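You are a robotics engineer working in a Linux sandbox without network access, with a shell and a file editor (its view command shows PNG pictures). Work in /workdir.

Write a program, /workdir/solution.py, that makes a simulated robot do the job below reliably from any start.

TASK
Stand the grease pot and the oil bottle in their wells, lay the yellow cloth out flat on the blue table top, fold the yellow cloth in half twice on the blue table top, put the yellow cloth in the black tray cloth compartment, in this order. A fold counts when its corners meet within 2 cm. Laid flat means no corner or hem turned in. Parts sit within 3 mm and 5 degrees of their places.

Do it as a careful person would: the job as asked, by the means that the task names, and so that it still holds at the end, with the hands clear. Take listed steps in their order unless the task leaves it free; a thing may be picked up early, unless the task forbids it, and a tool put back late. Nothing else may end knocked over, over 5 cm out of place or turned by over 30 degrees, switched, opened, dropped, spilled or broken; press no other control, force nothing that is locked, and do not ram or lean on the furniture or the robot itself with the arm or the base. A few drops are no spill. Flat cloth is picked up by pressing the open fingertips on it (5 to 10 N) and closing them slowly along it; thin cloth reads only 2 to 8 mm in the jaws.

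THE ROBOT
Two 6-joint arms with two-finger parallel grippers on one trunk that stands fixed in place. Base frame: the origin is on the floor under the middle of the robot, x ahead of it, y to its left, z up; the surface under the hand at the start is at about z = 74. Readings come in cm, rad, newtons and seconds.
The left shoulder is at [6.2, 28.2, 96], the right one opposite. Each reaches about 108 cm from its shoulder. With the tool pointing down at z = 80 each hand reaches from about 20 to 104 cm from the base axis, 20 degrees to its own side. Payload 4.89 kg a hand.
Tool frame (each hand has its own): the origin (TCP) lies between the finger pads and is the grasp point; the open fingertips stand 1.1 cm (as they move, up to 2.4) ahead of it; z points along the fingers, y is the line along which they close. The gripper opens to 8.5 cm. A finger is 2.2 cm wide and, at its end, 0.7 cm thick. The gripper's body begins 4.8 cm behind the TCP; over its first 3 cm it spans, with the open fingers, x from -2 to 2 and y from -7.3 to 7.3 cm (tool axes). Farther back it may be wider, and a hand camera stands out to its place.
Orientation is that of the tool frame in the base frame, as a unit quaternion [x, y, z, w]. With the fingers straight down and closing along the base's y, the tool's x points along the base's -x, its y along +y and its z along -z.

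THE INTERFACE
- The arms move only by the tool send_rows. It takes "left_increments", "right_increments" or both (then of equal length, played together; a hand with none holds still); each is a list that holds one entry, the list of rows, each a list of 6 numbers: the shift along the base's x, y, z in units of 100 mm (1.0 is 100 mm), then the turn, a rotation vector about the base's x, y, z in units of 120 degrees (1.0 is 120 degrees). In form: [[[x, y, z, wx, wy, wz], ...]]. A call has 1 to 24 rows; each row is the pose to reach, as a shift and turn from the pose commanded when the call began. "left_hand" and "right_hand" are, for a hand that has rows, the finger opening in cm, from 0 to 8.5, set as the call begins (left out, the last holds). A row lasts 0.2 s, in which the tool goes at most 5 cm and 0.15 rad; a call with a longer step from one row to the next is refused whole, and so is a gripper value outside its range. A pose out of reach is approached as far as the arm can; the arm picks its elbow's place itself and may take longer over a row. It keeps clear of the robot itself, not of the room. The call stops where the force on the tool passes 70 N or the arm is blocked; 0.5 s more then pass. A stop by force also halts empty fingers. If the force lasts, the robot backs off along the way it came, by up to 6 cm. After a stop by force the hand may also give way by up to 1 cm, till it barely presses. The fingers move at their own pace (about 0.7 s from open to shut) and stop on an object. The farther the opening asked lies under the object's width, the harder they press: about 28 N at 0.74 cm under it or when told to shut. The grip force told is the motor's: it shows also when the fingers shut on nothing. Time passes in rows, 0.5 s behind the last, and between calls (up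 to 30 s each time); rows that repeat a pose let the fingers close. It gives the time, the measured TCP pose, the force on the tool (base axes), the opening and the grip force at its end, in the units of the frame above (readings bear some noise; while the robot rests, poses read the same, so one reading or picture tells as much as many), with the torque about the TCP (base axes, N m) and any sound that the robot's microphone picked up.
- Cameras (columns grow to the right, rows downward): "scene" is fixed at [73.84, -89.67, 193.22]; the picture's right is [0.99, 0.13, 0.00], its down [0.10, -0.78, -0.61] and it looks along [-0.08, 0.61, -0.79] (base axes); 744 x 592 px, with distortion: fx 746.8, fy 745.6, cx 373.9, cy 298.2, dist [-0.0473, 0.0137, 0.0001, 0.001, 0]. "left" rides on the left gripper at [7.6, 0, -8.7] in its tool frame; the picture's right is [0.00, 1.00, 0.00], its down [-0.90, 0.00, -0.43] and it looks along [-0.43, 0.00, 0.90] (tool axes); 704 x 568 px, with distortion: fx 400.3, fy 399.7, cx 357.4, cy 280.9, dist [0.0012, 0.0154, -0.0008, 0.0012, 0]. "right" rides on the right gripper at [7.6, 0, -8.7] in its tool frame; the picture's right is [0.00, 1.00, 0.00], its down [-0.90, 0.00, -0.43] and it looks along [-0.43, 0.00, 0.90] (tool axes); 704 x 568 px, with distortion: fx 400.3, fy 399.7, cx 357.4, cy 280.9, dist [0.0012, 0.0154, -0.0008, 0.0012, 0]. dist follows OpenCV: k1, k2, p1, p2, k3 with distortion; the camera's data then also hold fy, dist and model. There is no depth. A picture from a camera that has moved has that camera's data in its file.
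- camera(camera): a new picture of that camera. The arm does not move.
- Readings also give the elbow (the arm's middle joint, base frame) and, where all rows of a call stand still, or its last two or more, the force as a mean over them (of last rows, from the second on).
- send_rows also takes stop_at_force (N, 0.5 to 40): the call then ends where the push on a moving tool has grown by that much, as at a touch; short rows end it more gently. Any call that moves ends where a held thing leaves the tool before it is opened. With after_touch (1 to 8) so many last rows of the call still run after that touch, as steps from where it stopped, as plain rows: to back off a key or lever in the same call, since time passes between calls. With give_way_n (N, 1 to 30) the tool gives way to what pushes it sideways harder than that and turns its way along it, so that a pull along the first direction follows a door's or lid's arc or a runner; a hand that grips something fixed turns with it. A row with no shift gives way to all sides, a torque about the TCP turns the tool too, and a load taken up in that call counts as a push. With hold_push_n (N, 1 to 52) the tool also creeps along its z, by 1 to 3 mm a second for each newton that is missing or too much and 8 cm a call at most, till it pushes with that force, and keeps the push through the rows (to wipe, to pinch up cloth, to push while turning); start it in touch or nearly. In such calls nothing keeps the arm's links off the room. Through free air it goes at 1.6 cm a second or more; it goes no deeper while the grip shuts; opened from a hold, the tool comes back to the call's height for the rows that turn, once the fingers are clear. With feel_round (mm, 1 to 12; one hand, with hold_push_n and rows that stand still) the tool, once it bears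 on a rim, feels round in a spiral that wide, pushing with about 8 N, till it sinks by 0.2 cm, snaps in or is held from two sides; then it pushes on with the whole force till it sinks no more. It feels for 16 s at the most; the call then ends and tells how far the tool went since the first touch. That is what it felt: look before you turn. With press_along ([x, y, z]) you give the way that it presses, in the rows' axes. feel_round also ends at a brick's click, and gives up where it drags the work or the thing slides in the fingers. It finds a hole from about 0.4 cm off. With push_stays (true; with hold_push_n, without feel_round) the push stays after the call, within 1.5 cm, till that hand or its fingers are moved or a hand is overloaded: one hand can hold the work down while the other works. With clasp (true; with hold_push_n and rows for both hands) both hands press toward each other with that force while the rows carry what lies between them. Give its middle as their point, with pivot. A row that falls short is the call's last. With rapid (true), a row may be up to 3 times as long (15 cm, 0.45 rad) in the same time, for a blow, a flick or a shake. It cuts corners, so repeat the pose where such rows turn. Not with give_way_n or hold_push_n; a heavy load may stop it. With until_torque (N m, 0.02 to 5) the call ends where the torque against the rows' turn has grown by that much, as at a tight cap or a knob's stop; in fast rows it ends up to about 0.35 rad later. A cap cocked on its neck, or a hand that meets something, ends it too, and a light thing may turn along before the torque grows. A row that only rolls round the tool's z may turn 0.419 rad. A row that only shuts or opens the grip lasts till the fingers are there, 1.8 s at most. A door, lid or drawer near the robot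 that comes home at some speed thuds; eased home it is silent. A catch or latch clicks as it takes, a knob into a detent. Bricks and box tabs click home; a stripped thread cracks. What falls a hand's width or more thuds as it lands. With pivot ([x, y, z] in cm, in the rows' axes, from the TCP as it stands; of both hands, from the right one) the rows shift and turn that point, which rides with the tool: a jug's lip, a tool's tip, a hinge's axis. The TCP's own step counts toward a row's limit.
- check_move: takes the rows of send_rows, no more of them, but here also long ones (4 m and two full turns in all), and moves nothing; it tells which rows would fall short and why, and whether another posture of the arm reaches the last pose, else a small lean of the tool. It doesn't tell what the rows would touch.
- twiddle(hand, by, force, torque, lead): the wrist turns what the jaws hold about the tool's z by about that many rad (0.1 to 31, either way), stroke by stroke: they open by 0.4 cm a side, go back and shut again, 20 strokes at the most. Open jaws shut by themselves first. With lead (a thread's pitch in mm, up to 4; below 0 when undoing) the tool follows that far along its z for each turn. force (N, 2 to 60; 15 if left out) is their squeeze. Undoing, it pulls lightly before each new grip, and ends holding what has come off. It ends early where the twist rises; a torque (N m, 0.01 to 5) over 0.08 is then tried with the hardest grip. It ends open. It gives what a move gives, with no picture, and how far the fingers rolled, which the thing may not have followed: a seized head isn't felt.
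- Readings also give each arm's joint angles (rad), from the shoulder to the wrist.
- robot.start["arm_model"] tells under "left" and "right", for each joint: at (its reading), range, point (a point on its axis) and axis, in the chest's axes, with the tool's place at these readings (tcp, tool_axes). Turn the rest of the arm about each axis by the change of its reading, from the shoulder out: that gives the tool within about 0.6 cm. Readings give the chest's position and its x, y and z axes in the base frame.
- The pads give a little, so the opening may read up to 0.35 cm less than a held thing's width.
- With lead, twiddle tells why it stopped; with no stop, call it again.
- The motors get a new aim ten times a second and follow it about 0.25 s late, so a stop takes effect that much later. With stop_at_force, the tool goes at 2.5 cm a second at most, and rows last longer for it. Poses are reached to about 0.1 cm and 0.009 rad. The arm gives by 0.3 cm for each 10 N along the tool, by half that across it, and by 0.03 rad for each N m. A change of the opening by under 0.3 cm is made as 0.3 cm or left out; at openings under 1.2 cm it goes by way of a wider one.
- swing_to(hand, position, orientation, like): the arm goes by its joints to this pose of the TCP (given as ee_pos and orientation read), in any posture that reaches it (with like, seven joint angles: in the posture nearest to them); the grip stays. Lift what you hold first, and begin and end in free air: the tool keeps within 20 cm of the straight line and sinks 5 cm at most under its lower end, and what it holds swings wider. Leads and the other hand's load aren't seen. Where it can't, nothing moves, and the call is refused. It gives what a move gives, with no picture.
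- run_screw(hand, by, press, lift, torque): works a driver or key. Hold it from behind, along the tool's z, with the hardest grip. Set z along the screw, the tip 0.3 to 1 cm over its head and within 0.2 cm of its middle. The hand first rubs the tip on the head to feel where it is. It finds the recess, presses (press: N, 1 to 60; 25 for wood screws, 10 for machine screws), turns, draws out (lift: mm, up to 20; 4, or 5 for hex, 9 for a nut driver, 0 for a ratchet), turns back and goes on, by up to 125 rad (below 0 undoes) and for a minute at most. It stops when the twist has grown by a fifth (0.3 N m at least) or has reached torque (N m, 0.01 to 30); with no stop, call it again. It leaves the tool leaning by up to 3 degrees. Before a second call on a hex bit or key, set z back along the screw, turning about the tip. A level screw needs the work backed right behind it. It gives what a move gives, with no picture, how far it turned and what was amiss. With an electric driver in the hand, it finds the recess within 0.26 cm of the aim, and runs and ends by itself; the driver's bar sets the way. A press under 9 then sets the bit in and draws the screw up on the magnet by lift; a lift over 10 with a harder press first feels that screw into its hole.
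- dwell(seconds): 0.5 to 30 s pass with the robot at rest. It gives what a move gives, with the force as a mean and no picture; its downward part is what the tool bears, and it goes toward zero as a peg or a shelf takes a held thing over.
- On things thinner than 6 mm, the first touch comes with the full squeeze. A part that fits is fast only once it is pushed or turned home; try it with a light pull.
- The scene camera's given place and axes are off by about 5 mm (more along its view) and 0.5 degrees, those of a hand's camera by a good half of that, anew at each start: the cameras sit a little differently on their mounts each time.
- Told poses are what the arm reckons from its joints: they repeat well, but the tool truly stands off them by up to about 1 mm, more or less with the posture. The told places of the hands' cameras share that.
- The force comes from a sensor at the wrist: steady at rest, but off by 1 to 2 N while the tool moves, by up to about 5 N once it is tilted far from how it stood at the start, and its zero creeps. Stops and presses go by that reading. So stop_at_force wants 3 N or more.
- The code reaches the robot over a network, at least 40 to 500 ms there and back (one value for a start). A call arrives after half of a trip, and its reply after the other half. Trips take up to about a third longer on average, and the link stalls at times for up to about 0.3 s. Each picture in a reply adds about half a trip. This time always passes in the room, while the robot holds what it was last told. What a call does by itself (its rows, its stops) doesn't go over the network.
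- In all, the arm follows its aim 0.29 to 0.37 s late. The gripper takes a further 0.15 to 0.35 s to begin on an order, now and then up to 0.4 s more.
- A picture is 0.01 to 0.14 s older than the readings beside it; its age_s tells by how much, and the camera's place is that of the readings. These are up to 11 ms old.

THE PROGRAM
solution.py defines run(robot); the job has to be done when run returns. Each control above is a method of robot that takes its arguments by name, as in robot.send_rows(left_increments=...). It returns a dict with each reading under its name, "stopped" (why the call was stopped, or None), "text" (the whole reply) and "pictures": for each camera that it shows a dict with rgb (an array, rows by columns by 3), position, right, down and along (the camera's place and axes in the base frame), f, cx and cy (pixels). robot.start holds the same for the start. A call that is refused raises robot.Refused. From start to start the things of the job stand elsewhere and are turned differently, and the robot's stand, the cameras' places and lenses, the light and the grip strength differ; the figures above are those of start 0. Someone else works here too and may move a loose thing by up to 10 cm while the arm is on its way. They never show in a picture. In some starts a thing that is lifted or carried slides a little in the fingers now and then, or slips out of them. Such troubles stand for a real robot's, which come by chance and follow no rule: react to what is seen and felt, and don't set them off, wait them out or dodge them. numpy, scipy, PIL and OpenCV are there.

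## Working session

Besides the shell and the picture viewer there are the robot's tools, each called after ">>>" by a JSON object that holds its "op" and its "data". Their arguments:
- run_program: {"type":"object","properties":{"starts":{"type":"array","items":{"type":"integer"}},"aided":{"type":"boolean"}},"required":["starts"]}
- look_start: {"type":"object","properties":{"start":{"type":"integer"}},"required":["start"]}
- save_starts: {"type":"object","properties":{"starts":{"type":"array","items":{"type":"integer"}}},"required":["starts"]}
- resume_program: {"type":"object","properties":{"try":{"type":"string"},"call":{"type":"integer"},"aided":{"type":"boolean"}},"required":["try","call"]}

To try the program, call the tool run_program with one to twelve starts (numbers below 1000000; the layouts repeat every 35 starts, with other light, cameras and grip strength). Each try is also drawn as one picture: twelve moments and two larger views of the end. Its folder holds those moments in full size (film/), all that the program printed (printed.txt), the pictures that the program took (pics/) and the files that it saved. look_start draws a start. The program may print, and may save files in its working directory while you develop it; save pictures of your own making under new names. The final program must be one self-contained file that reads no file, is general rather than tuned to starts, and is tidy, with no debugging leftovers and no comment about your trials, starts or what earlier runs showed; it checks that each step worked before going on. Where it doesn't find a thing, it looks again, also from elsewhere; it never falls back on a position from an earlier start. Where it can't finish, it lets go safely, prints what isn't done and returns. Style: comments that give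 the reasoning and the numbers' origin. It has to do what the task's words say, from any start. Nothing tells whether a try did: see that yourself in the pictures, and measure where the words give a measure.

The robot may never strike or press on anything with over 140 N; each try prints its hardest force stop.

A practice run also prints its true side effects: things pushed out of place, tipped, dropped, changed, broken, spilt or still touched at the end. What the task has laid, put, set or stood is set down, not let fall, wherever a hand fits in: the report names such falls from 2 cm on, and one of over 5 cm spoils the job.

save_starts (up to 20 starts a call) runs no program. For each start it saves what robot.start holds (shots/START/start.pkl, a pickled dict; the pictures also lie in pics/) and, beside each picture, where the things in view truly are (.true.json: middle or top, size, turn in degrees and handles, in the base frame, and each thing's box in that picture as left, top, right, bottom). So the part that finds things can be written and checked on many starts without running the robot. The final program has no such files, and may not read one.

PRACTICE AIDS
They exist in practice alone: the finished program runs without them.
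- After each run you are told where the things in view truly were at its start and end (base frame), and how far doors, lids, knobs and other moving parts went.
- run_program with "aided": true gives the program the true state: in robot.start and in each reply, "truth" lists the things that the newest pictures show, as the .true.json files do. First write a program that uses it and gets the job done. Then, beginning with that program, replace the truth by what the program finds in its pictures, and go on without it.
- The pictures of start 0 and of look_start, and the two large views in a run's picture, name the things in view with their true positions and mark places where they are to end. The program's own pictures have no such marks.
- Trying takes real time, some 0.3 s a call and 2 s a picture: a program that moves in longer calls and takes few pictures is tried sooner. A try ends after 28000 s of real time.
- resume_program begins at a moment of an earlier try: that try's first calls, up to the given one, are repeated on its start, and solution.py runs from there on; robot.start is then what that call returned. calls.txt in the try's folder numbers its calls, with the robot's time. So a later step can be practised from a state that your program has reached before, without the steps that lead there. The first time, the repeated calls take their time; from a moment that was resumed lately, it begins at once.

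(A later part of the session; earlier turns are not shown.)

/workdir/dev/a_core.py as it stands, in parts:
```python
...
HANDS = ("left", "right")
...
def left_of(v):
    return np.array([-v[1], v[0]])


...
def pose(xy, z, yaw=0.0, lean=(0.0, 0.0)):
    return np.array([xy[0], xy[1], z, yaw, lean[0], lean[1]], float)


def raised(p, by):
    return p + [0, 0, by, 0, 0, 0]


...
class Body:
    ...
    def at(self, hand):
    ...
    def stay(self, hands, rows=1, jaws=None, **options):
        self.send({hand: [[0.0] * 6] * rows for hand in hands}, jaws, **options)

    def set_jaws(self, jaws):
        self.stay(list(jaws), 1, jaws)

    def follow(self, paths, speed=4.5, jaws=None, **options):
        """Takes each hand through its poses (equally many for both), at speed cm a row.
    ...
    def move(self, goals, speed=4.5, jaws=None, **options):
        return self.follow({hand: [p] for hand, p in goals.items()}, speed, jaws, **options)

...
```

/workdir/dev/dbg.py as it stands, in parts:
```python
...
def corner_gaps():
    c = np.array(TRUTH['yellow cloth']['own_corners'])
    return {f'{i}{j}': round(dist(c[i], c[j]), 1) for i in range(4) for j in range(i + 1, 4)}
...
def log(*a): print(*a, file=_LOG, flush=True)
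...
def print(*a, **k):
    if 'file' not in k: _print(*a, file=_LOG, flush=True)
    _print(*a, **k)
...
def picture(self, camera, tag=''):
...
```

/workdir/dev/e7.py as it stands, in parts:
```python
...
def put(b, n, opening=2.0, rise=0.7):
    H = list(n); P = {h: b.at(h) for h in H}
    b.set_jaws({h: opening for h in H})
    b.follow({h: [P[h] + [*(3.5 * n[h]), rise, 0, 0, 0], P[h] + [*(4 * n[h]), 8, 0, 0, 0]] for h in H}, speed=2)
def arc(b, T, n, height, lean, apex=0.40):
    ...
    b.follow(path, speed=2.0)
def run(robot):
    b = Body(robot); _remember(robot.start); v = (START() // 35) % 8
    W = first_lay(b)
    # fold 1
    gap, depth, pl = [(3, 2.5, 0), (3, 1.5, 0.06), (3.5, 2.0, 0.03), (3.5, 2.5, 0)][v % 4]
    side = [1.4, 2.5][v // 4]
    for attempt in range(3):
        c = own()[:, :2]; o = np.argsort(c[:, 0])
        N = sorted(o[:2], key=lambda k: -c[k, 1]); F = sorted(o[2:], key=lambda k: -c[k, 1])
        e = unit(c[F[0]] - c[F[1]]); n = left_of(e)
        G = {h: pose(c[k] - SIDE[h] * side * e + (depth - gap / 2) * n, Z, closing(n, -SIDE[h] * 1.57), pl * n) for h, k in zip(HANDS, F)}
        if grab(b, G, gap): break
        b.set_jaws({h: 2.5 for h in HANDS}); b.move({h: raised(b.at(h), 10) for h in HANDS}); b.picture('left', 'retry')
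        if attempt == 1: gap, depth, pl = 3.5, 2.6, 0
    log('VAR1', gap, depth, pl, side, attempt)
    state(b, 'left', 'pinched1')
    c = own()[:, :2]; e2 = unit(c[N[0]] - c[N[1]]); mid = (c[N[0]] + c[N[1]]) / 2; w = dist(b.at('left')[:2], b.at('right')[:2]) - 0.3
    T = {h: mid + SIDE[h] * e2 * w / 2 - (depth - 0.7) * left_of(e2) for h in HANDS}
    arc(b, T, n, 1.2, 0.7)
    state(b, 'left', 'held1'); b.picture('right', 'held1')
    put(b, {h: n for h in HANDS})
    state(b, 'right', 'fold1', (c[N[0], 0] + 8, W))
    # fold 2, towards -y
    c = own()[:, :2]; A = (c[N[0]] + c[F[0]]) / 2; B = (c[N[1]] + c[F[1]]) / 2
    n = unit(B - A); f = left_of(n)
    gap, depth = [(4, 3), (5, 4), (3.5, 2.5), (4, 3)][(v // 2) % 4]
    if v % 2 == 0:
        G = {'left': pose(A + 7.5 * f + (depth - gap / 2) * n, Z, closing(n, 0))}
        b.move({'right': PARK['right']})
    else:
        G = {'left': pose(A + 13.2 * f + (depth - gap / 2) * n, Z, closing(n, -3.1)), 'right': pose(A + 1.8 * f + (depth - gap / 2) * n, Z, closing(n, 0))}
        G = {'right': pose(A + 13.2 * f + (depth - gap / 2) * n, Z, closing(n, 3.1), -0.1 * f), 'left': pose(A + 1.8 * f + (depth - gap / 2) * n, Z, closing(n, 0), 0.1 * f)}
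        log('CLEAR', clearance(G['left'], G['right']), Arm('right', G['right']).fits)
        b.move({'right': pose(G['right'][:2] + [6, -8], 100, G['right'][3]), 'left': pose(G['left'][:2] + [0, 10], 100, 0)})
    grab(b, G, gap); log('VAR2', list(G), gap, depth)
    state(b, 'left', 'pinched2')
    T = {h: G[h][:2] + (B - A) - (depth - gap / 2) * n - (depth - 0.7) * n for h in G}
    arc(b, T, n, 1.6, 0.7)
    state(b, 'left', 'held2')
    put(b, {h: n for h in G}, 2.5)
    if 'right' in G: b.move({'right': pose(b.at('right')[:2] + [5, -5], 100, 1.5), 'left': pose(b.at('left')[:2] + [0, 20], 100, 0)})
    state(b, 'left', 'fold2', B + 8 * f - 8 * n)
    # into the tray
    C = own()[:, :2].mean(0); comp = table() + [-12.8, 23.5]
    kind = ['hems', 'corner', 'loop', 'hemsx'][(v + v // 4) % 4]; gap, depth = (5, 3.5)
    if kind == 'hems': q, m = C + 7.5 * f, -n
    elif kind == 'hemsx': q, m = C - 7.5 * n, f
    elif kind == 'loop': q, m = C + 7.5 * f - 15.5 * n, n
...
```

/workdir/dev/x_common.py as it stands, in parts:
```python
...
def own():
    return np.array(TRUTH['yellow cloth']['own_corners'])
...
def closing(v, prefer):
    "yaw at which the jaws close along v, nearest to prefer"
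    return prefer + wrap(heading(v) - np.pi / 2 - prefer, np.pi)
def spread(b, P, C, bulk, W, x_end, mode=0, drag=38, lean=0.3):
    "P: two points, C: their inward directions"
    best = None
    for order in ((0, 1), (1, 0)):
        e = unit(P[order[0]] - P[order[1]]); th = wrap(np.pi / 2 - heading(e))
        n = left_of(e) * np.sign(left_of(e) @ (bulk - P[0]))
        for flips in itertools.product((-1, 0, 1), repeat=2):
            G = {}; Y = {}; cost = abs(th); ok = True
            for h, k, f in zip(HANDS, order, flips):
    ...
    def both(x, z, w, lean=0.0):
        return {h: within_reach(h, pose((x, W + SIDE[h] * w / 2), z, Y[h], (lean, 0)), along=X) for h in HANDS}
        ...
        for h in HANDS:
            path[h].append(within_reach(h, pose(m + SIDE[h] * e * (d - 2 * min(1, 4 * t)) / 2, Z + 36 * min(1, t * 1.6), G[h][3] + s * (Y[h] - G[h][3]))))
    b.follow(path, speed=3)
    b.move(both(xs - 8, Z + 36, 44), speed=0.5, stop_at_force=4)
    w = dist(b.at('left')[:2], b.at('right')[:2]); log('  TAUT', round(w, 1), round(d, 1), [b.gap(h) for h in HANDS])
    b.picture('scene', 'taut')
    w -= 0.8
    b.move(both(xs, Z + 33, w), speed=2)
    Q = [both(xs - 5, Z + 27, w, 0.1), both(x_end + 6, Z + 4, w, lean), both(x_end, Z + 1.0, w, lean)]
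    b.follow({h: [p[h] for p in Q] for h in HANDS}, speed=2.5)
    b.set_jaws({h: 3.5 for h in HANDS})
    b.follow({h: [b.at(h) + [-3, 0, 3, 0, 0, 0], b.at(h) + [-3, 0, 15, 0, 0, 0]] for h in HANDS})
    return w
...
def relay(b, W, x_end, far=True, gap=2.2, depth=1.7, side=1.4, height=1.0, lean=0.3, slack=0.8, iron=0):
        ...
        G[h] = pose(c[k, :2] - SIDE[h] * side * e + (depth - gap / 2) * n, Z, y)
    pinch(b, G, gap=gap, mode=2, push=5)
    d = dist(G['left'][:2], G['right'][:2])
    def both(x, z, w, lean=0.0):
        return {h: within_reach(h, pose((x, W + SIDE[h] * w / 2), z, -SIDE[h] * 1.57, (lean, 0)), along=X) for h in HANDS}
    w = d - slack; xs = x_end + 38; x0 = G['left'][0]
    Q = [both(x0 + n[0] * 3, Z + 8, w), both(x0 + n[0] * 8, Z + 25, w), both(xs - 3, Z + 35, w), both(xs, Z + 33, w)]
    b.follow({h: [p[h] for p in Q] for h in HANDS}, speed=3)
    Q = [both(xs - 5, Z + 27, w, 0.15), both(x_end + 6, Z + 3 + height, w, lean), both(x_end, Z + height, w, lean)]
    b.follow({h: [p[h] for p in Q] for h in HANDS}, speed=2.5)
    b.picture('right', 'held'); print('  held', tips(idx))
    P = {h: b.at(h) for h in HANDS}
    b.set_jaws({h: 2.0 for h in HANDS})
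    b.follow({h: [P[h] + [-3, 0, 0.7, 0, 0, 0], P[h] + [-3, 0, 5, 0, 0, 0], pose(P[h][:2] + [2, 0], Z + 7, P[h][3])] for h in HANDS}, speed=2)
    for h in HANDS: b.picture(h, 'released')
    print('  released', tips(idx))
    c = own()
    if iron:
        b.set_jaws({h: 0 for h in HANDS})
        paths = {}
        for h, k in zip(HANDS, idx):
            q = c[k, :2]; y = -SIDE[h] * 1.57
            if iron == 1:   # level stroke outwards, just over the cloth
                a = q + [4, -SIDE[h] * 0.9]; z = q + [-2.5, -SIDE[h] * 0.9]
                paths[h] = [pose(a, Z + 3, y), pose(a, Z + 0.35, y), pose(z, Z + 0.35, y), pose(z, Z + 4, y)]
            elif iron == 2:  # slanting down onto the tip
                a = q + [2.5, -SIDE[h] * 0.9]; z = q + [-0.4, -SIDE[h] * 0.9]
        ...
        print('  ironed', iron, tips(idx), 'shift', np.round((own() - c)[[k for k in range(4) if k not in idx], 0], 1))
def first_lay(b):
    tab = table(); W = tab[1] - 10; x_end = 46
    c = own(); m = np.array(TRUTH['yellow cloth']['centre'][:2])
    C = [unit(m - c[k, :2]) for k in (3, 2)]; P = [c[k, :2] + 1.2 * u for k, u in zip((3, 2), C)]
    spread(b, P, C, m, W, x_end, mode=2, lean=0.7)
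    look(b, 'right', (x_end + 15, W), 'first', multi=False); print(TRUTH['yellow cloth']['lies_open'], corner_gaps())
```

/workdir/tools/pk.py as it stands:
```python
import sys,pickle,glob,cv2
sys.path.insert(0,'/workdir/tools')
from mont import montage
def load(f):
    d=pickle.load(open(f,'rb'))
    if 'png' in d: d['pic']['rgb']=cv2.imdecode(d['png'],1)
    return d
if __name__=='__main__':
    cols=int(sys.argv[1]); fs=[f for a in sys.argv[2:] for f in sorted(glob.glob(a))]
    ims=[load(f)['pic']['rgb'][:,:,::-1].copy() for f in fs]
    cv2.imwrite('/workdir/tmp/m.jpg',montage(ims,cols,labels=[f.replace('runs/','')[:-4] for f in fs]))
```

>>> {"op": "run_program", "data": {"starts": [8,43,78,113,148,183,218,253], "aided": true}}

```text
start 8: the program crashed; ended at 51 s after 27 calls; force stops 0; side effects: none; picture: runs/010_start8/film.png
truly, at the start (base frame, cm): grease pot middle [80.8, 28.7, 76.7], turned -154.0 degrees; oil bottle middle [78.1, 16.1, 78.2], turned 113.0 degrees; yellow cloth middle [65.0, -6.3, 76.1], its own corners [[70.3, -15.7, 75.8], [66.1, -4.8, 74.1], [67.4, 5.9, 74.5], [52.6, -9.9, 74.1]], 25% lying open; blue table top top [64.8, -1.3, 74.0], turned 90.0 degrees; black tray cloth compartment top [52.0, 22.2, 74.4], turned 90.0 degrees; brown carton right bottom flap middle [38.3, 75.0, 74.5], turned to -0.0 degrees (shut 90.0, open 0.0); brown carton back bottom flap middle [37.9, 78.0, 75.1], turned to 0.0 degrees (shut 90.0, open 0.0); red tape gun middle [50.2, 54.4, 76.9], turned 10.0 degrees; brown carton back wall middle [46.8, 78.0, 75.1], turned to 178.0 degrees (shut 90.0, open 0.0); brown carton back top flap middle [55.7, 78.0, 75.1], turned to 0.0 degrees (shut 90.0, open 0.0); order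 label middle [69.3, 72.0, 81.5], turned -90.0 degrees; brown carton front bottom flap middle [37.9, 94.0, 74.2], turned to 0.0 degrees (shut 90.0, open 0.0); brown carton left bottom flap middle [38.3, 97.0, 74.8], turned to 0.0 degrees (shut 90.0, open 0.0); copper choke middle [66.5, -48.5, 75.8], turned -90.0 degrees; copper choke middle [59.5, -48.5, 75.8], turned -90.0 degrees; thumb nut middle [74.0, -48.5, 76.3], turned -90.0 degrees
truly, at the end (base frame, cm): grease pot middle [80.8, 28.7, 76.7], turned -154.0 degrees; oil bottle middle [78.1, 16.1, 78.2], turned 113.0 degrees; yellow cloth middle [51.4, -12.4, 74.2], its own corners [[45.7, -27.4, 75.7], [44.0, 3.3, 74.2], [43.1, 3.1, 74.2], [43.9, -28.2, 74.1]], 51% lying open; blue table top top [64.8, -1.3, 74.0], turned 90.0 degrees; black tray cloth compartment top [52.0, 22.2, 74.4], turned 90.0 degrees; black tray middle [48.8, 22.2, 75.5], turned -90.0 degrees; copper choke middle [59.5, -48.5, 75.8], turned -90.0 degrees; copper choke middle [66.5, -48.5, 75.8], turned -90.0 degrees; brush clip middle [59.5, -54.7, 75.5], turned -90.0 degrees; motor brush middle [66.5, -54.7, 75.7], turned -90.0 degrees; thumb nut middle [74.0, -48.5, 76.3], turned -90.0 degrees; motor bearing middle [59.5, -61.0, 75.3], turned -90.0 degrees; motor parts board middle [67.0, -58.0, 75.3], turned -90.0 degrees; motor brush middle [66.5, -60.5, 75.7], turned -90.0 degrees; thumb nut middle [74.0, -54.5, 76.3], turned -90.0 degrees
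truly, parts that move: brown carton right bottom flap turns from 90 (shut) to 0 (open) degrees: -0 at the start, -0 to -0 on the way, -0 at the end; brown carton back bottom flap turns from 90 (shut) to 0 (open) degrees: 0 at the start, 0 to 0 on the way, 0 at the end; brown carton back wall turns from 90 (shut) to 0 (open) degrees: 178 at the start, 178 to 178 on the way, 178 at the end; brown carton back top flap turns from 90 (shut) to 0 (open) degrees: 0 at the start, 0 to 0 on the way, 0 at the end; brown carton front bottom flap turns from 90 (shut) to 0 (open) degrees: 0 at the start, 0 to 0 on the way, 0 at the end; brown carton left bottom flap turns from 90 (shut) to 0 (open) degrees: 0 at the start, 0 to 0 on the way, 0 at the end
0.98 {'01': 30.9, '02': 44.9, '03': 29.6, '12': 31.2, '13': 40.9, '23': 29.8}
Traceback (most recent call last):
  File "solution.py", line 454, in run
    state(b, 'right', 'fold1', (c[N[0], 0] + 8, W))
    ~~~~~^^^^^^^^^^^^^^^^^^^^^^^^^^^^^^^^^^^^^^^^^^
  File "solution.py", line 417, in state
    if xy is not None: look(b, h, xy, tag, z=98, multi=False)
                       ~~~~^^^^^^^^^^^^^^^^^^^^^^^^^^^^^^^^^^
  File "solution.py", line 288, in look
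    b.move({h: within_reach(h, pose((xy[0] + 2 + dx, xy[1] + dy), z, 0, (-0.2 - dx / 60, 0))), o: PARK[o]}, jaws={h: OPEN})
                                                     ~~~~~~^~~~
TypeError: unsupported operand type(s) for +: 'NoneType' and 'int'

start 43: the program crashed; ended at 74 s after 43 calls; force stops 0; side effects: none; picture: runs/010_start43/film.png
truly, at the start (base frame, cm): grease pot middle [80.8, 28.7, 76.7], turned -154.0 degrees; oil bottle middle [78.1, 16.1, 78.2], turned 113.0 degrees; yellow cloth middle [65.0, -6.3, 76.1], its own corners [[70.3, -15.7, 75.8], [66.1, -4.8, 74.1], [67.4, 5.9, 74.5], [52.6, -9.9, 74.1]], 25% lying open; blue table top top [64.8, -1.3, 74.0], turned 90.0 degrees; black tray cloth compartment top [52.0, 22.2, 74.4], turned 90.0 degrees; black tray middle [48.8, 22.2, 75.5], turned -90.0 degrees; red tape gun middle [50.2, 54.4, 76.9], turned 10.0 degrees
truly, at the end (base frame, cm): grease pot middle [80.8, 28.7, 76.7], turned -154.0 degrees; oil bottle middle [78.1, 16.1, 78.2], turned 113.0 degrees; yellow cloth middle [52.7, -12.2, 74.2], its own corners [[45.0, -26.6, 75.7], [46.9, 4.1, 74.3], [46.6, 4.1, 74.1], [43.5, -27.0, 74.1]], 51% lying open; blue table top top [64.8, -1.3, 74.0], turned 90.0 degrees; black tray cloth compartment top [52.0, 22.2, 74.4], turned 90.0 degrees; black tray middle [48.8, 22.2, 75.5], turned -90.0 degrees; copper choke middle [59.5, -48.5, 75.8], turned -90.0 degrees; copper choke middle [66.5, -48.5, 75.8], turned -90.0 degrees; thumb nut middle [74.0, -48.5, 76.3], turned -90.0 degrees; motor parts board middle [67.0, -58.0, 75.3], turned -90.0 degrees; thumb nut middle [74.0, -54.5, 76.3], turned -90.0 degrees
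0.98 {'01': 30.8, '02': 44.9, '03': 29.7, '12': 31.1, '13': 41.0, '23': 30.0}
Traceback (most recent call last):
  File "solution.py", line 454, in run
    state(b, 'right', 'fold1', (c[N[0], 0] + 8, W))
    ~~~~~^^^^^^^^^^^^^^^^^^^^^^^^^^^^^^^^^^^^^^^^^^
  File "solution.py", line 417, in state
    if xy is not None: look(b, h, xy, tag, z=98, multi=False)
                       ~~~~^^^^^^^^^^^^^^^^^^^^^^^^^^^^^^^^^^
  File "solution.py", line 288, in look
    b.move({h: within_reach(h, pose((xy[0] + 2 + dx, xy[1] + dy), z, 0, (-0.2 - dx / 60, 0))), o: PARK[o]}, jaws={h: OPEN})
                                                     ~~~~~~^~~~
TypeError: unsupported operand type(s) for +: 'NoneType' and 'int'

start 78: the program crashed; ended at 60 s after 35 calls; force stops 0; side effects: none; picture: runs/010_start78/film.png
truly, at the start (base frame, cm): grease pot middle [80.8, 28.7, 76.7], turned -154.0 degrees; oil bottle middle [78.1, 16.1, 78.2], turned 113.0 degrees; yellow cloth middle [65.0, -6.2, 76.1], its own corners [[70.4, -15.7, 75.8], [66.1, -4.8, 74.1], [67.4, 5.9, 74.5], [52.6, -9.9, 74.1]], 25% lying open; blue table top top [64.8, -1.3, 74.0], turned 90.0 degrees; black tray cloth compartment top [52.0, 22.2, 74.4], turned 90.0 degrees; black tray middle [48.8, 22.2, 75.5], turned -90.0 degrees; red tape gun middle [50.2, 54.4, 76.9], turned 10.0 degrees
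truly, at the end (base frame, cm): grease pot middle [80.8, 28.7, 76.7], turned -154.0 degrees; oil bottle middle [78.1, 16.1, 78.2], turned 113.0 degrees; yellow cloth middle [52.3, -11.9, 74.2], its own corners [[45.2, -27.3, 74.6], [45.1, 3.6, 74.3], [44.2, 4.0, 74.1], [43.9, -27.4, 74.1]], 52% lying open; blue table top top [64.8, -1.3, 74.0], turned 90.0 degrees; black tray cloth compartment top [52.0, 22.2, 74.4], turned 90.0 degrees; black tray middle [48.8, 22.2, 75.5], turned -90.0 degrees; copper choke middle [59.5, -48.5, 75.8], turned -90.0 degrees; copper choke middle [66.5, -48.5, 75.8], turned -90.0 degrees; brush clip middle [59.5, -54.7, 75.5], turned -90.0 degrees; motor brush middle [66.5, -54.7, 75.7], turned -90.0 degrees; thumb nut middle [74.0, -48.5, 76.3], turned -90.0 degrees; motor bearing middle [59.5, -61.0, 75.3], turned -90.0 degrees; motor parts board middle [67.0, -58.0, 75.3], turned -90.0 degrees; thumb nut middle [74.0, -54.5, 76.3], turned -90.0 degrees
0.98 {'01': 30.9, '02': 44.8, '03': 30.6, '12': 31.1, '13': 42.2, '23': 30.5}
Traceback (most recent call last):
  File "solution.py", line 454, in run
    state(b, 'right', 'fold1', (c[N[0], 0] + 8, W))
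    ~~~~~^^^^^^^^^^^^^^^^^^^^^^^^^^^^^^^^^^^^^^^^^^
  File "solution.py", line 417, in state
    if xy is not None: look(b, h, xy, tag, z=98, multi=False)
                       ~~~~^^^^^^^^^^^^^^^^^^^^^^^^^^^^^^^^^^
  File "solution.py", line 288, in look
    b.move({h: within_reach(h, pose((xy[0] + 2 + dx, xy[1] + dy), z, 0, (-0.2 - dx / 60, 0))), o: PARK[o]}, jaws={h: OPEN})
                                                     ~~~~~~^~~~
TypeError: unsupported operand type(s) for +: 'NoneType' and 'int'

start 113: the program crashed; ended at 57 s after 28 calls; force stops 0; side effects: none; picture: runs/010_start113/film.png
truly, at the start (base frame, cm): grease pot middle [80.8, 28.7, 76.7], turned -154.0 degrees; oil bottle middle [78.1, 16.1, 78.2], turned 113.0 degrees; yellow cloth middle [65.0, -6.3, 76.1], its own corners [[70.3, -15.7, 75.8], [66.1, -4.8, 74.1], [67.4, 5.9, 74.5], [52.6, -9.9, 74.1]], 25% lying open; blue table top top [64.8, -1.3, 74.0], turned 90.0 degrees; black tray cloth compartment top [52.0, 22.2, 74.4], turned 90.0 degrees; red tape gun middle [50.2, 54.4, 76.9], turned 10.0 degrees; black tray middle [48.8, 22.2, 75.5], turned -90.0 degrees; order label middle [69.3, 72.0, 81.5], turned -90.0 degrees; copper choke middle [59.5, -48.5, 75.8], turned -90.0 degrees
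truly, at the end (base frame, cm): grease pot middle [80.8, 28.7, 76.7], turned -154.0 degrees; oil bottle middle [78.1, 16.1, 78.2], turned 113.0 degrees; yellow cloth middle [51.7, -12.5, 74.2], its own corners [[46.2, -27.7, 75.6], [44.2, 3.0, 74.3], [43.3, 3.0, 74.1], [44.4, -28.2, 74.1]], 51% lying open; blue table top top [64.8, -1.3, 74.0], turned 90.0 degrees; black tray cloth compartment top [52.0, 22.2, 74.4], turned 90.0 degrees; black tray middle [48.8, 22.2, 75.5], turned -90.0 degrees; copper choke middle [59.5, -48.5, 75.8], turned -90.0 degrees; copper choke middle [66.5, -48.5, 75.8], turned -90.0 degrees; brush clip middle [59.5, -54.7, 75.5], turned -90.0 degrees; motor brush middle [66.5, -54.7, 75.7], turned -90.0 degrees; thumb nut middle [74.0, -48.5, 76.3], turned -90.0 degrees; motor parts board middle [67.0, -58.0, 75.3], turned -90.0 degrees; thumb nut middle [74.0, -54.5, 76.3], turned -90.0 degrees
0.98 {'01': 30.9, '02': 45.1, '03': 29.6, '12': 31.2, '13': 40.9, '23': 30.1}
Traceback (most recent call last):
  File "solution.py", line 454, in run
    state(b, 'right', 'fold1', (c[N[0], 0] + 8, W))
    ~~~~~^^^^^^^^^^^^^^^^^^^^^^^^^^^^^^^^^^^^^^^^^^
  File "solution.py", line 417, in state
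    if xy is not None: look(b, h, xy, tag, z=98, multi=False)
                       ~~~~^^^^^^^^^^^^^^^^^^^^^^^^^^^^^^^^^^
  File "solution.py", line 288, in look
    b.move({h: within_reach(h, pose((xy[0] + 2 + dx, xy[1] + dy), z, 0, (-0.2 - dx / 60, 0))), o: PARK[o]}, jaws={h: OPEN})
                                                     ~~~~~~^~~~
TypeError: unsupported operand type(s) for +: 'NoneType' and 'int'

start 148: the program crashed; ended at 49 s after 28 calls; force stops 0; side effects: none; picture: runs/010_start148/film.png
truly, at the start (base frame, cm): grease pot middle [80.8, 28.7, 76.7], turned -154.0 degrees; oil bottle middle [78.1, 16.1, 78.2], turned 113.0 degrees; yellow cloth middle [65.0, -6.3, 76.1], its own corners [[70.3, -15.7, 75.8], [66.1, -4.8, 74.1], [67.4, 5.9, 74.5], [52.6, -9.9, 74.1]], 25% lying open; blue table top top [64.8, -1.3, 74.0], turned 90.0 degrees; black tray cloth compartment top [52.0, 22.2, 74.4], turned 90.0 degrees; black tray middle [48.8, 22.2, 75.5], turned -90.0 degrees; red tape gun middle [50.2, 54.4, 76.9], turned 10.0 degrees
truly, at the end (base frame, cm): grease pot middle [80.8, 28.7, 76.7], turned -154.0 degrees; oil bottle middle [78.1, 16.1, 78.2], turned 113.0 degrees; yellow cloth middle [50.8, -12.7, 74.2], its own corners [[41.7, -26.7, 75.1], [44.6, 3.2, 74.3], [44.4, 3.4, 74.1], [42.4, -27.6, 74.1]], 50% lying open; blue table top top [64.8, -1.3, 74.0], turned 90.0 degrees; black tray cloth compartment top [52.0, 22.2, 74.4], turned 90.0 degrees; black tray middle [48.8, 22.2, 75.5], turned -90.0 degrees; copper choke middle [59.5, -48.5, 75.8], turned -90.0 degrees; copper choke middle [66.5, -48.5, 75.8], turned -90.0 degrees; brush clip middle [59.5, -54.7, 75.5], turned -90.0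 degrees; motor brush middle [66.5, -54.7, 75.7], turned -90.0 degrees; thumb nut middle [74.0, -48.5, 76.3], turned -90.0 degrees; motor bearing middle [59.5, -61.0, 75.3], turned -90.0 degrees; motor parts board middle [67.0, -58.0, 75.3], turned -90.0 degrees; motor brush middle [66.5, -60.5, 75.7], turned -90.0 degrees; thumb nut middle [74.0, -54.5, 76.3], turned -90.0 degrees
0.98 {'01': 30.9, '02': 45.0, '03': 29.7, '12': 31.1, '13': 41.0, '23': 30.0}
Traceback (most recent call last):
  File "solution.py", line 454, in run
    state(b, 'right', 'fold1', (c[N[0], 0] + 8, W))
    ~~~~~^^^^^^^^^^^^^^^^^^^^^^^^^^^^^^^^^^^^^^^^^^
  File "solution.py", line 417, in state
    if xy is not None: look(b, h, xy, tag, z=98, multi=False)
                       ~~~~^^^^^^^^^^^^^^^^^^^^^^^^^^^^^^^^^^
  File "solution.py", line 288, in look
    b.move({h: within_reach(h, pose((xy[0] + 2 + dx, xy[1] + dy), z, 0, (-0.2 - dx / 60, 0))), o: PARK[o]}, jaws={h: OPEN})
                                                     ~~~~~~^~~~
TypeError: unsupported operand type(s) for +: 'NoneType' and 'int'

start 183: the program crashed; ended at 55 s after 27 calls; force stops 0; side effects: none; picture: runs/010_start183/film.png
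truly, at the start (base frame, cm): grease pot middle [80.8, 28.7, 76.7], turned -154.0 degrees; oil bottle middle [78.1, 16.1, 78.2], turned 113.0 degrees; yellow cloth middle [65.0, -6.3, 76.1], its own corners [[70.3, -15.7, 75.8], [66.1, -4.8, 74.1], [67.4, 5.9, 74.5], [52.6, -9.9, 74.1]], 25% lying open; blue table top top [64.8, -1.3, 74.0], turned 90.0 degrees; black tray cloth compartment top [52.0, 22.2, 74.4], turned 90.0 degrees; black tray middle [48.8, 22.2, 75.5], turned -90.0 degrees; red tape gun middle [50.2, 54.4, 76.9], turned 10.0 degrees; copper choke middle [59.5, -48.5, 75.8], turned -90.0 degrees
truly, at the end (base frame, cm): grease pot middle [80.8, 28.7, 76.7], turned -154.0 degrees; oil bottle middle [78.1, 16.1, 78.2], turned 113.0 degrees; yellow cloth middle [51.7, -12.2, 74.2], its own corners [[44.2, -26.7, 75.1], [45.2, 3.2, 74.6], [44.5, 3.8, 74.2], [44.5, -26.9, 74.1]], 51% lying open; blue table top top [64.8, -1.3, 74.0], turned 90.0 degrees; black tray cloth compartment top [52.0, 22.2, 74.4], turned 90.0 degrees; black tray middle [48.8, 22.2, 75.5], turned -90.0 degrees; copper choke middle [59.5, -48.5, 75.8], turned -90.0 degrees; copper choke middle [66.5, -48.5, 75.8], turned -90.0 degrees; brush clip middle [59.5, -54.7, 75.5], turned -90.0 degrees; motor brush middle [66.5, -54.7, 75.7], turned -90.0 degrees; thumb nut middle [74.0, -48.5, 76.3], turned -90.0 degrees; motor bearing middle [59.5, -61.0, 75.3], turned -90.0 degrees; motor parts board middle [67.0, -58.0, 75.3], turned -90.0 degrees
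0.98 {'01': 30.9, '02': 45.0, '03': 29.5, '12': 31.2, '13': 40.9, '23': 30.0}
Traceback (most recent call last):
  File "solution.py", line 454, in run
    state(b, 'right', 'fold1', (c[N[0], 0] + 8, W))
    ~~~~~^^^^^^^^^^^^^^^^^^^^^^^^^^^^^^^^^^^^^^^^^^
  File "solution.py", line 417, in state
    if xy is not None: look(b, h, xy, tag, z=98, multi=False)
                       ~~~~^^^^^^^^^^^^^^^^^^^^^^^^^^^^^^^^^^
  File "solution.py", line 288, in look
    b.move({h: within_reach(h, pose((xy[0] + 2 + dx, xy[1] + dy), z, 0, (-0.2 - dx / 60, 0))), o: PARK[o]}, jaws={h: OPEN})
                                                     ~~~~~~^~~~
TypeError: unsupported operand type(s) for +: 'NoneType' and 'int'

start 218: the program crashed; ended at 63 s after 35 calls; force stops 0; side effects: none; picture: runs/010_start218/film.png
truly, at the start (base frame, cm): grease pot middle [80.8, 28.7, 76.7], turned -154.0 degrees; oil bottle middle [78.1, 16.1, 78.2], turned 113.0 degrees; yellow cloth middle [65.0, -6.3, 76.1], its own corners [[70.3, -15.7, 75.8], [66.1, -4.8, 74.1], [67.4, 5.9, 74.5], [52.6, -9.9, 74.1]], 25% lying open; blue table top top [64.8, -1.3, 74.0], turned 90.0 degrees; black tray cloth compartment top [52.0, 22.2, 74.4], turned 90.0 degrees; red tape gun middle [50.2, 54.4, 76.9], turned 10.0 degrees; copper choke middle [66.5, -48.5, 75.8], turned -90.0 degrees; copper choke middle [59.5, -48.5, 75.8], turned -90.0 degrees; thumb nut middle [74.0, -48.5, 76.3], turned -90.0 degrees; order label middle [69.3, 72.0, 81.5], turned -90.0 degrees; black tray middle [48.8, 22.2, 75.5], turned -90.0 degrees; motor brush middle [66.5, -54.7, 75.7], turned -90.0 degrees; thumb nut middle [74.0, -54.5, 76.3], turned -90.0 degrees; brush clip middle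 [59.5, -54.7, 75.5], turned -90.0 degrees; label feeder middle [71.9, 72.0, 77.7], turned -90.0 degrees
truly, at the end (base frame, cm): grease pot middle [80.8, 28.7, 76.7], turned -154.0 degrees; oil bottle middle [78.1, 16.1, 78.2], turned 113.0 degrees; yellow cloth middle [52.1, -13.0, 74.3], its own corners [[44.0, -27.4, 76.0], [44.4, 2.2, 74.1], [45.5, 3.0, 74.2], [44.9, -28.5, 74.1]], 50% lying open; blue table top top [64.8, -1.3, 74.0], turned 90.0 degrees; black tray cloth compartment top [52.0, 22.2, 74.4], turned 90.0 degrees; black tray middle [48.8, 22.2, 75.5], turned -90.0 degrees; copper choke middle [59.5, -48.5, 75.8], turned -90.0 degrees; copper choke middle [66.5, -48.5, 75.8], turned -90.0 degrees; brush clip middle [59.5, -54.7, 75.5], turned -90.0 degrees; motor brush middle [66.5, -54.7, 75.7], turned -90.0 degrees; thumb nut middle [74.0, -48.5, 76.3], turned -90.0 degrees; motor bearing middle [59.5, -61.0, 75.3], turned -90.0 degrees; motor parts board middle [67.0, -58.0, 75.3], turned -90.0 degrees; motor brush middle [66.5, -60.5, 75.7], turned -90.0 degrees; thumb nut middle [74.0, -54.5, 76.3], turned -90.0 degrees
0.98 {'01': 30.9, '02': 45.0, '03': 29.8, '12': 31.3, '13': 41.2, '23': 29.9}
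Traceback (most recent call last):
  File "solution.py", line 454, in run
    state(b, 'right', 'fold1', (c[N[0], 0] + 8, W))
    ~~~~~^^^^^^^^^^^^^^^^^^^^^^^^^^^^^^^^^^^^^^^^^^
  File "solution.py", line 417, in state
    if xy is not None: look(b, h, xy, tag, z=98, multi=False)
                       ~~~~^^^^^^^^^^^^^^^^^^^^^^^^^^^^^^^^^^
  File "solution.py", line 288, in look
    b.move({h: within_reach(h, pose((xy[0] + 2 + dx, xy[1] + dy), z, 0, (-0.2 - dx / 60, 0))), o: PARK[o]}, jaws={h: OPEN})
                                                     ~~~~~~^~~~
TypeError: unsupported operand type(s) for +: 'NoneType' and 'int'

start 253: the program crashed; ended at 56 s after 27 calls; force stops 0; side effects: none; picture: runs/010_start253/film.png
truly, at the start (base frame, cm): grease pot middle [80.8, 28.7, 76.7], turned -154.0 degrees; oil bottle middle [78.1, 16.1, 78.2], turned 113.0 degrees; yellow cloth middle [65.0, -6.3, 76.1], its own corners [[70.3, -15.7, 75.8], [66.1, -4.8, 74.1], [67.4, 5.9, 74.5], [52.6, -9.9, 74.1]], 25% lying open; blue table top top [64.8, -1.3, 74.0], turned 90.0 degrees; black tray cloth compartment top [52.0, 22.2, 74.4], turned 90.0 degrees; red tape gun middle [50.2, 54.4, 76.9], turned 10.0 degrees; black tray middle [48.8, 22.2, 75.5], turned -90.0 degrees; order label middle [69.3, 72.0, 81.5], turned -90.0 degrees; label feeder middle [71.9, 72.0, 77.7], turned -90.0 degrees; copper choke middle [59.5, -48.5, 75.8], turned -90.0 degrees
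truly, at the end (base frame, cm): grease pot middle [80.8, 28.7, 76.7], turned -154.0 degrees; oil bottle middle [78.1, 16.1, 78.2], turned 113.0 degrees; yellow cloth middle [51.2, -12.6, 74.2], its own corners [[42.9, -26.4, 75.0], [44.8, 3.2, 74.3], [44.3, 3.3, 74.1], [44.1, -27.1, 74.1]], 51% lying open; blue table top top [64.8, -1.3, 74.0], turned 90.0 degrees; black tray cloth compartment top [52.0, 22.2, 74.4], turned 90.0 degrees; black tray middle [48.8, 22.2, 75.5], turned -90.0 degrees; copper choke middle [59.5, -48.5, 75.8], turned -90.0 degrees; copper choke middle [66.5, -48.5, 75.8], turned -90.0 degrees; brush clip middle [59.5, -54.7, 75.5], turned -90.0 degrees; motor brush middle [66.5, -54.7, 75.7], turned -90.0 degrees; thumb nut middle [74.0, -48.5, 76.3], turned -90.0 degrees; motor bearing middle [59.5, -61.0, 75.3], turned -90.0 degrees; motor parts board middle [67.0, -58.0, 75.3], turned -90.0 degrees; motor brush middle [66.5, -60.5, 75.7], turned -90.0 degrees; thumb nut middle [74.0, -54.5, 76.3], turned -90.0 degrees
0.98 {'01': 30.9, '02': 44.8, '03': 30.0, '12': 31.1, '13': 41.4, '23': 30.0}
Traceback (most recent call last):
  File "solution.py", line 454, in run
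    state(b, 'right', 'fold1', (c[N[0], 0] + 8, W))
    ~~~~~^^^^^^^^^^^^^^^^^^^^^^^^^^^^^^^^^^^^^^^^^^
  File "solution.py", line 417, in state
    if xy is not None: look(b, h, xy, tag, z=98, multi=False)
                       ~~~~^^^^^^^^^^^^^^^^^^^^^^^^^^^^^^^^^^
  File "solution.py", line 288, in look
    b.move({h: within_reach(h, pose((xy[0] + 2 + dx, xy[1] + dy), z, 0, (-0.2 - dx / 60, 0))), o: PARK[o]}, jaws={h: OPEN})
                                                     ~~~~~~^~~~
TypeError: unsupported operand type(s) for +: 'NoneType' and 'int'
```

```bash
cd /workdir && echo "    return W" >> dev/x_common.py && cat > tools/mock.py <<'EOF'
"kinematic stand-in for the robot, to catch plain bugs"
import sys, pickle, numpy as np, runpy, os, copy
from scipy.spatial.transform import Rotation as R
class Refused(Exception): pass
class Mock:
    Refused = Refused
    def __init__(s, n):
        s.start = pickle.load(open(f'/workdir/shots/{n}/start.pkl', 'rb'))
        import json, glob
        s.start['truth'] = [t for f in glob.glob(f'/workdir/shots/{n}/pics/*.true.json') for t in json.load(open(f))['things']]
        for t in s.start['truth']:
            if t['name'] == 'yellow cloth': s.cl = t
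        s.r = {k: v for k, v in s.start.items() if k not in ('pictures', 'truth')}; s.n = 0
    def send_rows(s, **k):
        s.r = copy.deepcopy(s.r); s.r['stopped'] = None; s.r['text'] = ''; s.n += 1
        for h in ('left', 'right'):
            if h + '_increments' in k:
                rows = np.array(k[h + '_increments'][0]); assert 1 <= len(rows) <= 24
                d = np.diff(np.vstack([np.zeros(6), rows]), axis=0)
                assert np.linalg.norm(d[:, :3], axis=1).max() <= 0.5, 'long row'
                q = R.from_rotvec(np.vstack([np.zeros(3), rows[:, 3:]]) * np.radians(120))
                assert (q[1:] * q[:-1].inv()).magnitude().max() <= 0.15, 'long turn'
                s.r[h + '_ee_pos'] = list(np.array(s.r[h + '_ee_pos']) + rows[-1, :3] * 10)
                s.r[h + '_orientation'] = list((q[-1] * R.from_quat(s.r[h + '_orientation'])).as_quat())
                if h + '_hand' in k: s.r[h + '_finger_gap'] = max(k[h + '_hand'], 0.2)
        if s.n > 12: s.cl['own_corners'] = [[75, -28, 74.1], [75, 3, 74.1], [44, 3.1, 74.1], [44, -28.1, 74.1]]
        return s.r
    def camera(s, camera): return dict(pictures=s.start['pictures'], truth=s.start['truth'])
n = int(sys.argv[1]); os.makedirs(f'/workdir/tmp/mock_start{n}', exist_ok=True); os.chdir(f'/workdir/tmp/mock_start{n}')
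runpy.run_path('/workdir/solution.py')['run'](Mock(n % 35)); print('mock ok')
EOF
cat dev/a_core.py dev/dbg.py dev/x_common.py dev/e7.py > solution.py; for s in 8 43 78 113; do python3 tools/mock.py $s 2>&1 | tail -2; done
for s in 8 43 78 113 148 183 218 253; do echo $s; grep -h "^GRAB\|^VAR\|^STATE" runs/010_start$s/log.txt | sed "s/{.*}//" | cut -c1-150; done; python3 tools/pk.py 4 'runs/010_*/p*right_held1*'
```

```text
0 {'01': 31.0, '02': 43.9, '03': 31.0, '12': 31.0, '13': 43.9, '23': 31.2}
mock ok
1 {'01': 31.0, '02': 43.9, '03': 31.0, '12': 31.0, '13': 43.9, '23': 31.2}
mock ok
2 {'01': 31.0, '02': 43.9, '03': 31.0, '12': 31.0, '13': 43.9, '23': 31.2}
mock ok
3 {'01': 31.0, '02': 43.9, '03': 31.0, '12': 31.0, '13': 43.9, '23': 31.2}
mock ok
8
GRAB [(0.19, 43.0), (0.19, 42.5)]
VAR1 3 2.5 0 1.4 0
STATE pinched1  [[73.9, -29.9, 74.1], [75.0, 0.5, 76.2], [45.9, 3.1, 74.4], [46.2, -27.8, 74.1]] 76.2
STATE held1  [[48.0, -27.5, 74.9], [46.4, 2.6, 76.2], [45.5, 3.1, 74.2], [46.3, -27.9, 74.1]] 76.7
43
GRAB [(0.2, 23.5), (0.08, 24.1)]
GRAB [(0.16, 24.0), (0.08, 24.0)]
GRAB [(0.2, 23.3), (0.23, 23.7)]
VAR1 3.5 2.6 0 1.4 2
STATE pinched1  [[74.5, -29.2, 74.1], [76.6, 0.8, 76.0], [47.8, 3.9, 74.1], [46.4, -27.2, 74.1]] 76.0
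STATE held1  [[48.1, -26.7, 74.7], [48.5, 3.3, 76.1], [47.7, 3.9, 74.1], [46.0, -27.2, 74.1]] 76.1
78
GRAB [(0.17, 38.2), (0.0, 30.9)]
GRAB [(0.17, 37.2), (0.17, 37.6)]
VAR1 3.5 2.0 0.03 1.4 1
STATE pinched1  [[75.4, -28.6, 74.4], [76.4, 2.0, 75.5], [46.6, 3.9, 74.1], [46.6, -27.1, 74.1]] 75.5
STATE held1  [[47.6, -26.9, 75.0], [46.9, 3.6, 75.8], [46.3, 3.9, 74.1], [46.0, -27.4, 74.1]] 76.4
113
GRAB [(0.18, 22.9), (0.22, 22.5)]
VAR1 3.5 2.5 0 1.4 0
STATE pinched1  [[74.3, -29.7, 74.1], [75.3, 0.6, 76.0], [45.9, 3.0, 74.3], [46.3, -28.0, 74.1]] 76.0
STATE held1  [[48.2, -27.7, 74.9], [46.5, 2.4, 76.1], [45.4, 3.0, 74.3], [45.7, -28.2, 74.1]] 76.1
148
GRAB [(0.25, 23.8), (0.25, 24.5)]
VAR1 3 2.5 0 2.5 0
STATE pinched1  [[74.0, -29.6, 74.8], [75.0, 0.0, 76.8], [46.1, 3.3, 74.3], [45.7, -27.5, 74.1]] 76.8
STATE held1  [[47.1, -27.1, 75.5], [46.3, 2.3, 76.9], [45.7, 3.3, 74.3], [45.7, -27.5, 74.1]] 76.9
183
GRAB [(0.16, 31.5), (0.11, 31.2)]
VAR1 3 1.5 0.06 2.5 0
STATE pinched1  [[75.5, -29.7, 74.1], [75.7, 0.7, 75.8], [45.9, 3.9, 74.3], [45.9, -27.0, 74.1]] 75.8
STATE held1  [[47.1, -26.0, 76.1], [45.8, 2.7, 74.5], [45.6, 3.8, 74.1], [45.9, -27.1, 74.1]] 77.0
218
GRAB [(0.16, 44.0), (0.0, 35.1)]
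GRAB [(0.19, 43.7), (0.19, 44.5)]
VAR1 3.5 2.0 0.03 2.5 1
STATE pinched1  [[75.7, -28.8, 74.1], [76.2, 0.6, 76.1], [47.2, 3.0, 74.2], [46.6, -28.3, 74.1]] 76.1
STATE held1  [[49.4, -26.6, 75.3], [47.2, 1.9, 76.2], [47.2, 3.0, 74.1], [46.3, -28.4, 74.1]] 76.4
253
GRAB [(0.21, 39.2), (0.17, 38.4)]
VAR1 3.5 2.5 0 2.5 0
STATE pinched1  [[74.2, -28.8, 75.0], [75.2, 0.6, 76.8], [46.1, 3.2, 74.1], [46.2, -27.6, 74.1]] 76.8
STATE held1  [[47.5, -26.8, 75.4], [46.4, 2.6, 76.6], [46.0, 3.3, 74.2], [46.2, -27.6, 74.1]] 76.6
```

View /workdir/tmp/m.jpg

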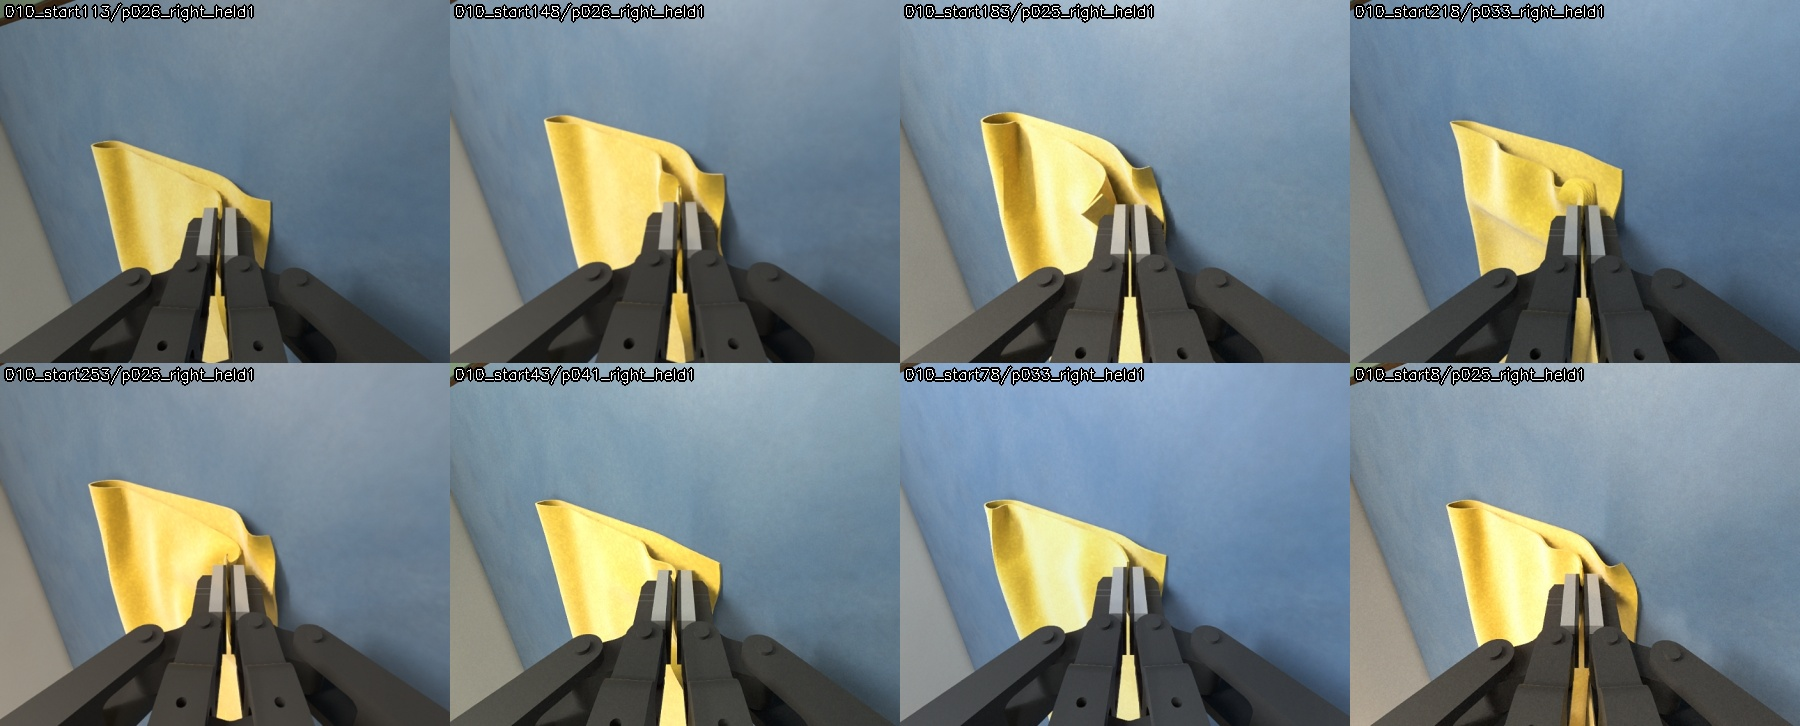

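```bash
cd /workdir && python3 - <<'EOF'
s=open('dev/x_common.py').read()
s=s.replace("def spread(b, P, C, bulk, W, x_end, mode=0, drag=38, lean=0.3):","def spread(b, P, C, bulk, W, x_end, mode=0, drag=38, lean=0.3, height=1.0, press=False):")
s=s.replace("both(x_end, Z + 1.0, w, lean)]\n    b.follow({h: [p[h] for p in Q] for h in HANDS}, speed=2.5)\n    b.set_jaws({h: 3.5 for h in HANDS})\n    b.follow({h: [b.at(h) + [-3, 0, 3, 0, 0, 0], b.at(h) + [-3, 0, 15, 0, 0, 0]] for h in HANDS})",
"""both(x_end, Z + height, w, lean)]
    b.follow({h: [p[h] for p in Q] for h in HANDS}, speed=2.5)
    R = {h: b.at(h) for h in HANDS}
    b.set_jaws({h: 2.5 for h in HANDS})
    b.move({h: raised(R[h], 6) for h in HANDS}); b.picture('right', 'released'); log('REL', own().tolist())
    if press:
        b.move({h: pose(R[h][:2], Z + 3, R[h][3]) for h in HANDS}, jaws={h: 0 for h in HANDS})
        b.move({h: pose(R[h][:2], Z - 0.5, R[h][3]) for h in HANDS}, speed=0.5, stop_at_force=4)
        b.stay(HANDS, 2, hold_push_n=8)
        b.move({h: raised(R[h], 6) for h in HANDS}); b.picture('right', 'pressed'); log('PRESSED', own().tolist())
    b.move({h: raised(R[h], 15) for h in HANDS})""")
s=s.replace("def first_lay(b):","def first_lay(b, **k):").replace("mode=2, lean=0.7)","mode=2, **k)").replace("print(TRUTH['yellow cloth']['lies_open'], corner_gaps())\n    return W","log('FLAT', TRUTH['yellow cloth']['lies_open'], corner_gaps(), own().tolist())\n    return W")
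open('dev/x_common.py','w').write(s)
s=open('dev/e7.py').read()
s=s.replace("W = first_lay(b)","kw = dict(lean=[0, -0.3, 0.3, 0][v % 4], height=[0.4, 0.6, 0.6, 1.2][v % 4], press=v >= 4); log('VAR0', kw); W = first_lay(b, **kw)\n    if v % 2: b.robot.dwell(seconds=20); b.picture('right', 'waited'); log('WAITED', own().tolist())")
s=s.replace("gap, depth, pl = [(3, 2.5, 0), (3, 1.5, 0.06), (3.5, 2.0, 0.03), (3.5, 2.5, 0)][v % 4]\n    side = [1.4, 2.5][v // 4]","gap, depth, pl = 3.2, 2.5, 0\n    side = [3.5, 4.5, 5.5, 7.0][(v + v // 4) % 4]")
s=s.replace("(depth - 0.7) * left_of(e2)","(depth - 0.3) * left_of(e2)").replace("arc(b, T, n, 1.2, 0.7)","arc(b, T, n, 1.7, 0.7)").replace("put(b, {h: n for h in HANDS})","put(b, {h: n for h in HANDS}, 1.4)")
s=s.replace("arc(b, T, n, 1.6, 0.7)","arc(b, T, n, 2.2, 0.7)").replace("put(b, {h: n for h in G}, 2.5)","put(b, {h: n for h in G}, 1.8)")
s=s.replace("A + 13.2 * f + (depth - gap / 2) * n, Z, closing(n, 3.1)","A + 13.2 * f + (depth - gap / 2) * n, Z, closing(n, 2.5)").replace("A + 1.8 * f","A + 3.0 * f")
s=s.replace("if v % 2 == 0:\n        G","if v % 4 != 3:\n        G")
s=s.replace("def run(robot):","def run(robot):\n    try: main(robot)\n    except Exception:\n        import traceback; log(traceback.format_exc()); print('EXC', traceback.format_exc()[-120:])\ndef main(robot):")
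open('dev/e7.py','w').write(s)
EOF
echo "    def dwell(s, seconds): return s.r" > tmp/ins.txt; sed -i '/def camera/r tmp/ins.txt' tools/mock.py
cat dev/a_core.py dev/dbg.py dev/x_common.py dev/e7.py > solution.py; for s in 8 43 113 253; do python3 tools/mock.py $s 2>&1 | tail -2; done; grep CLEAR tmp/mock_start113/log.txt
```

```text
0 {'01': 31.0, '02': 43.9, '03': 31.0, '12': 31.0, '13': 43.9, '23': 31.2}
mock ok
1 {'01': 31.0, '02': 43.9, '03': 31.0, '12': 31.0, '13': 43.9, '23': 31.2}
mock ok
3 {'01': 31.0, '02': 43.9, '03': 31.0, '12': 31.0, '13': 43.9, '23': 31.2}
mock ok
7 {'01': 31.0, '02': 43.9, '03': 31.0, '12': 31.0, '13': 43.9, '23': 31.2}
mock ok
CLEAR -3.4494676812583025 True
```

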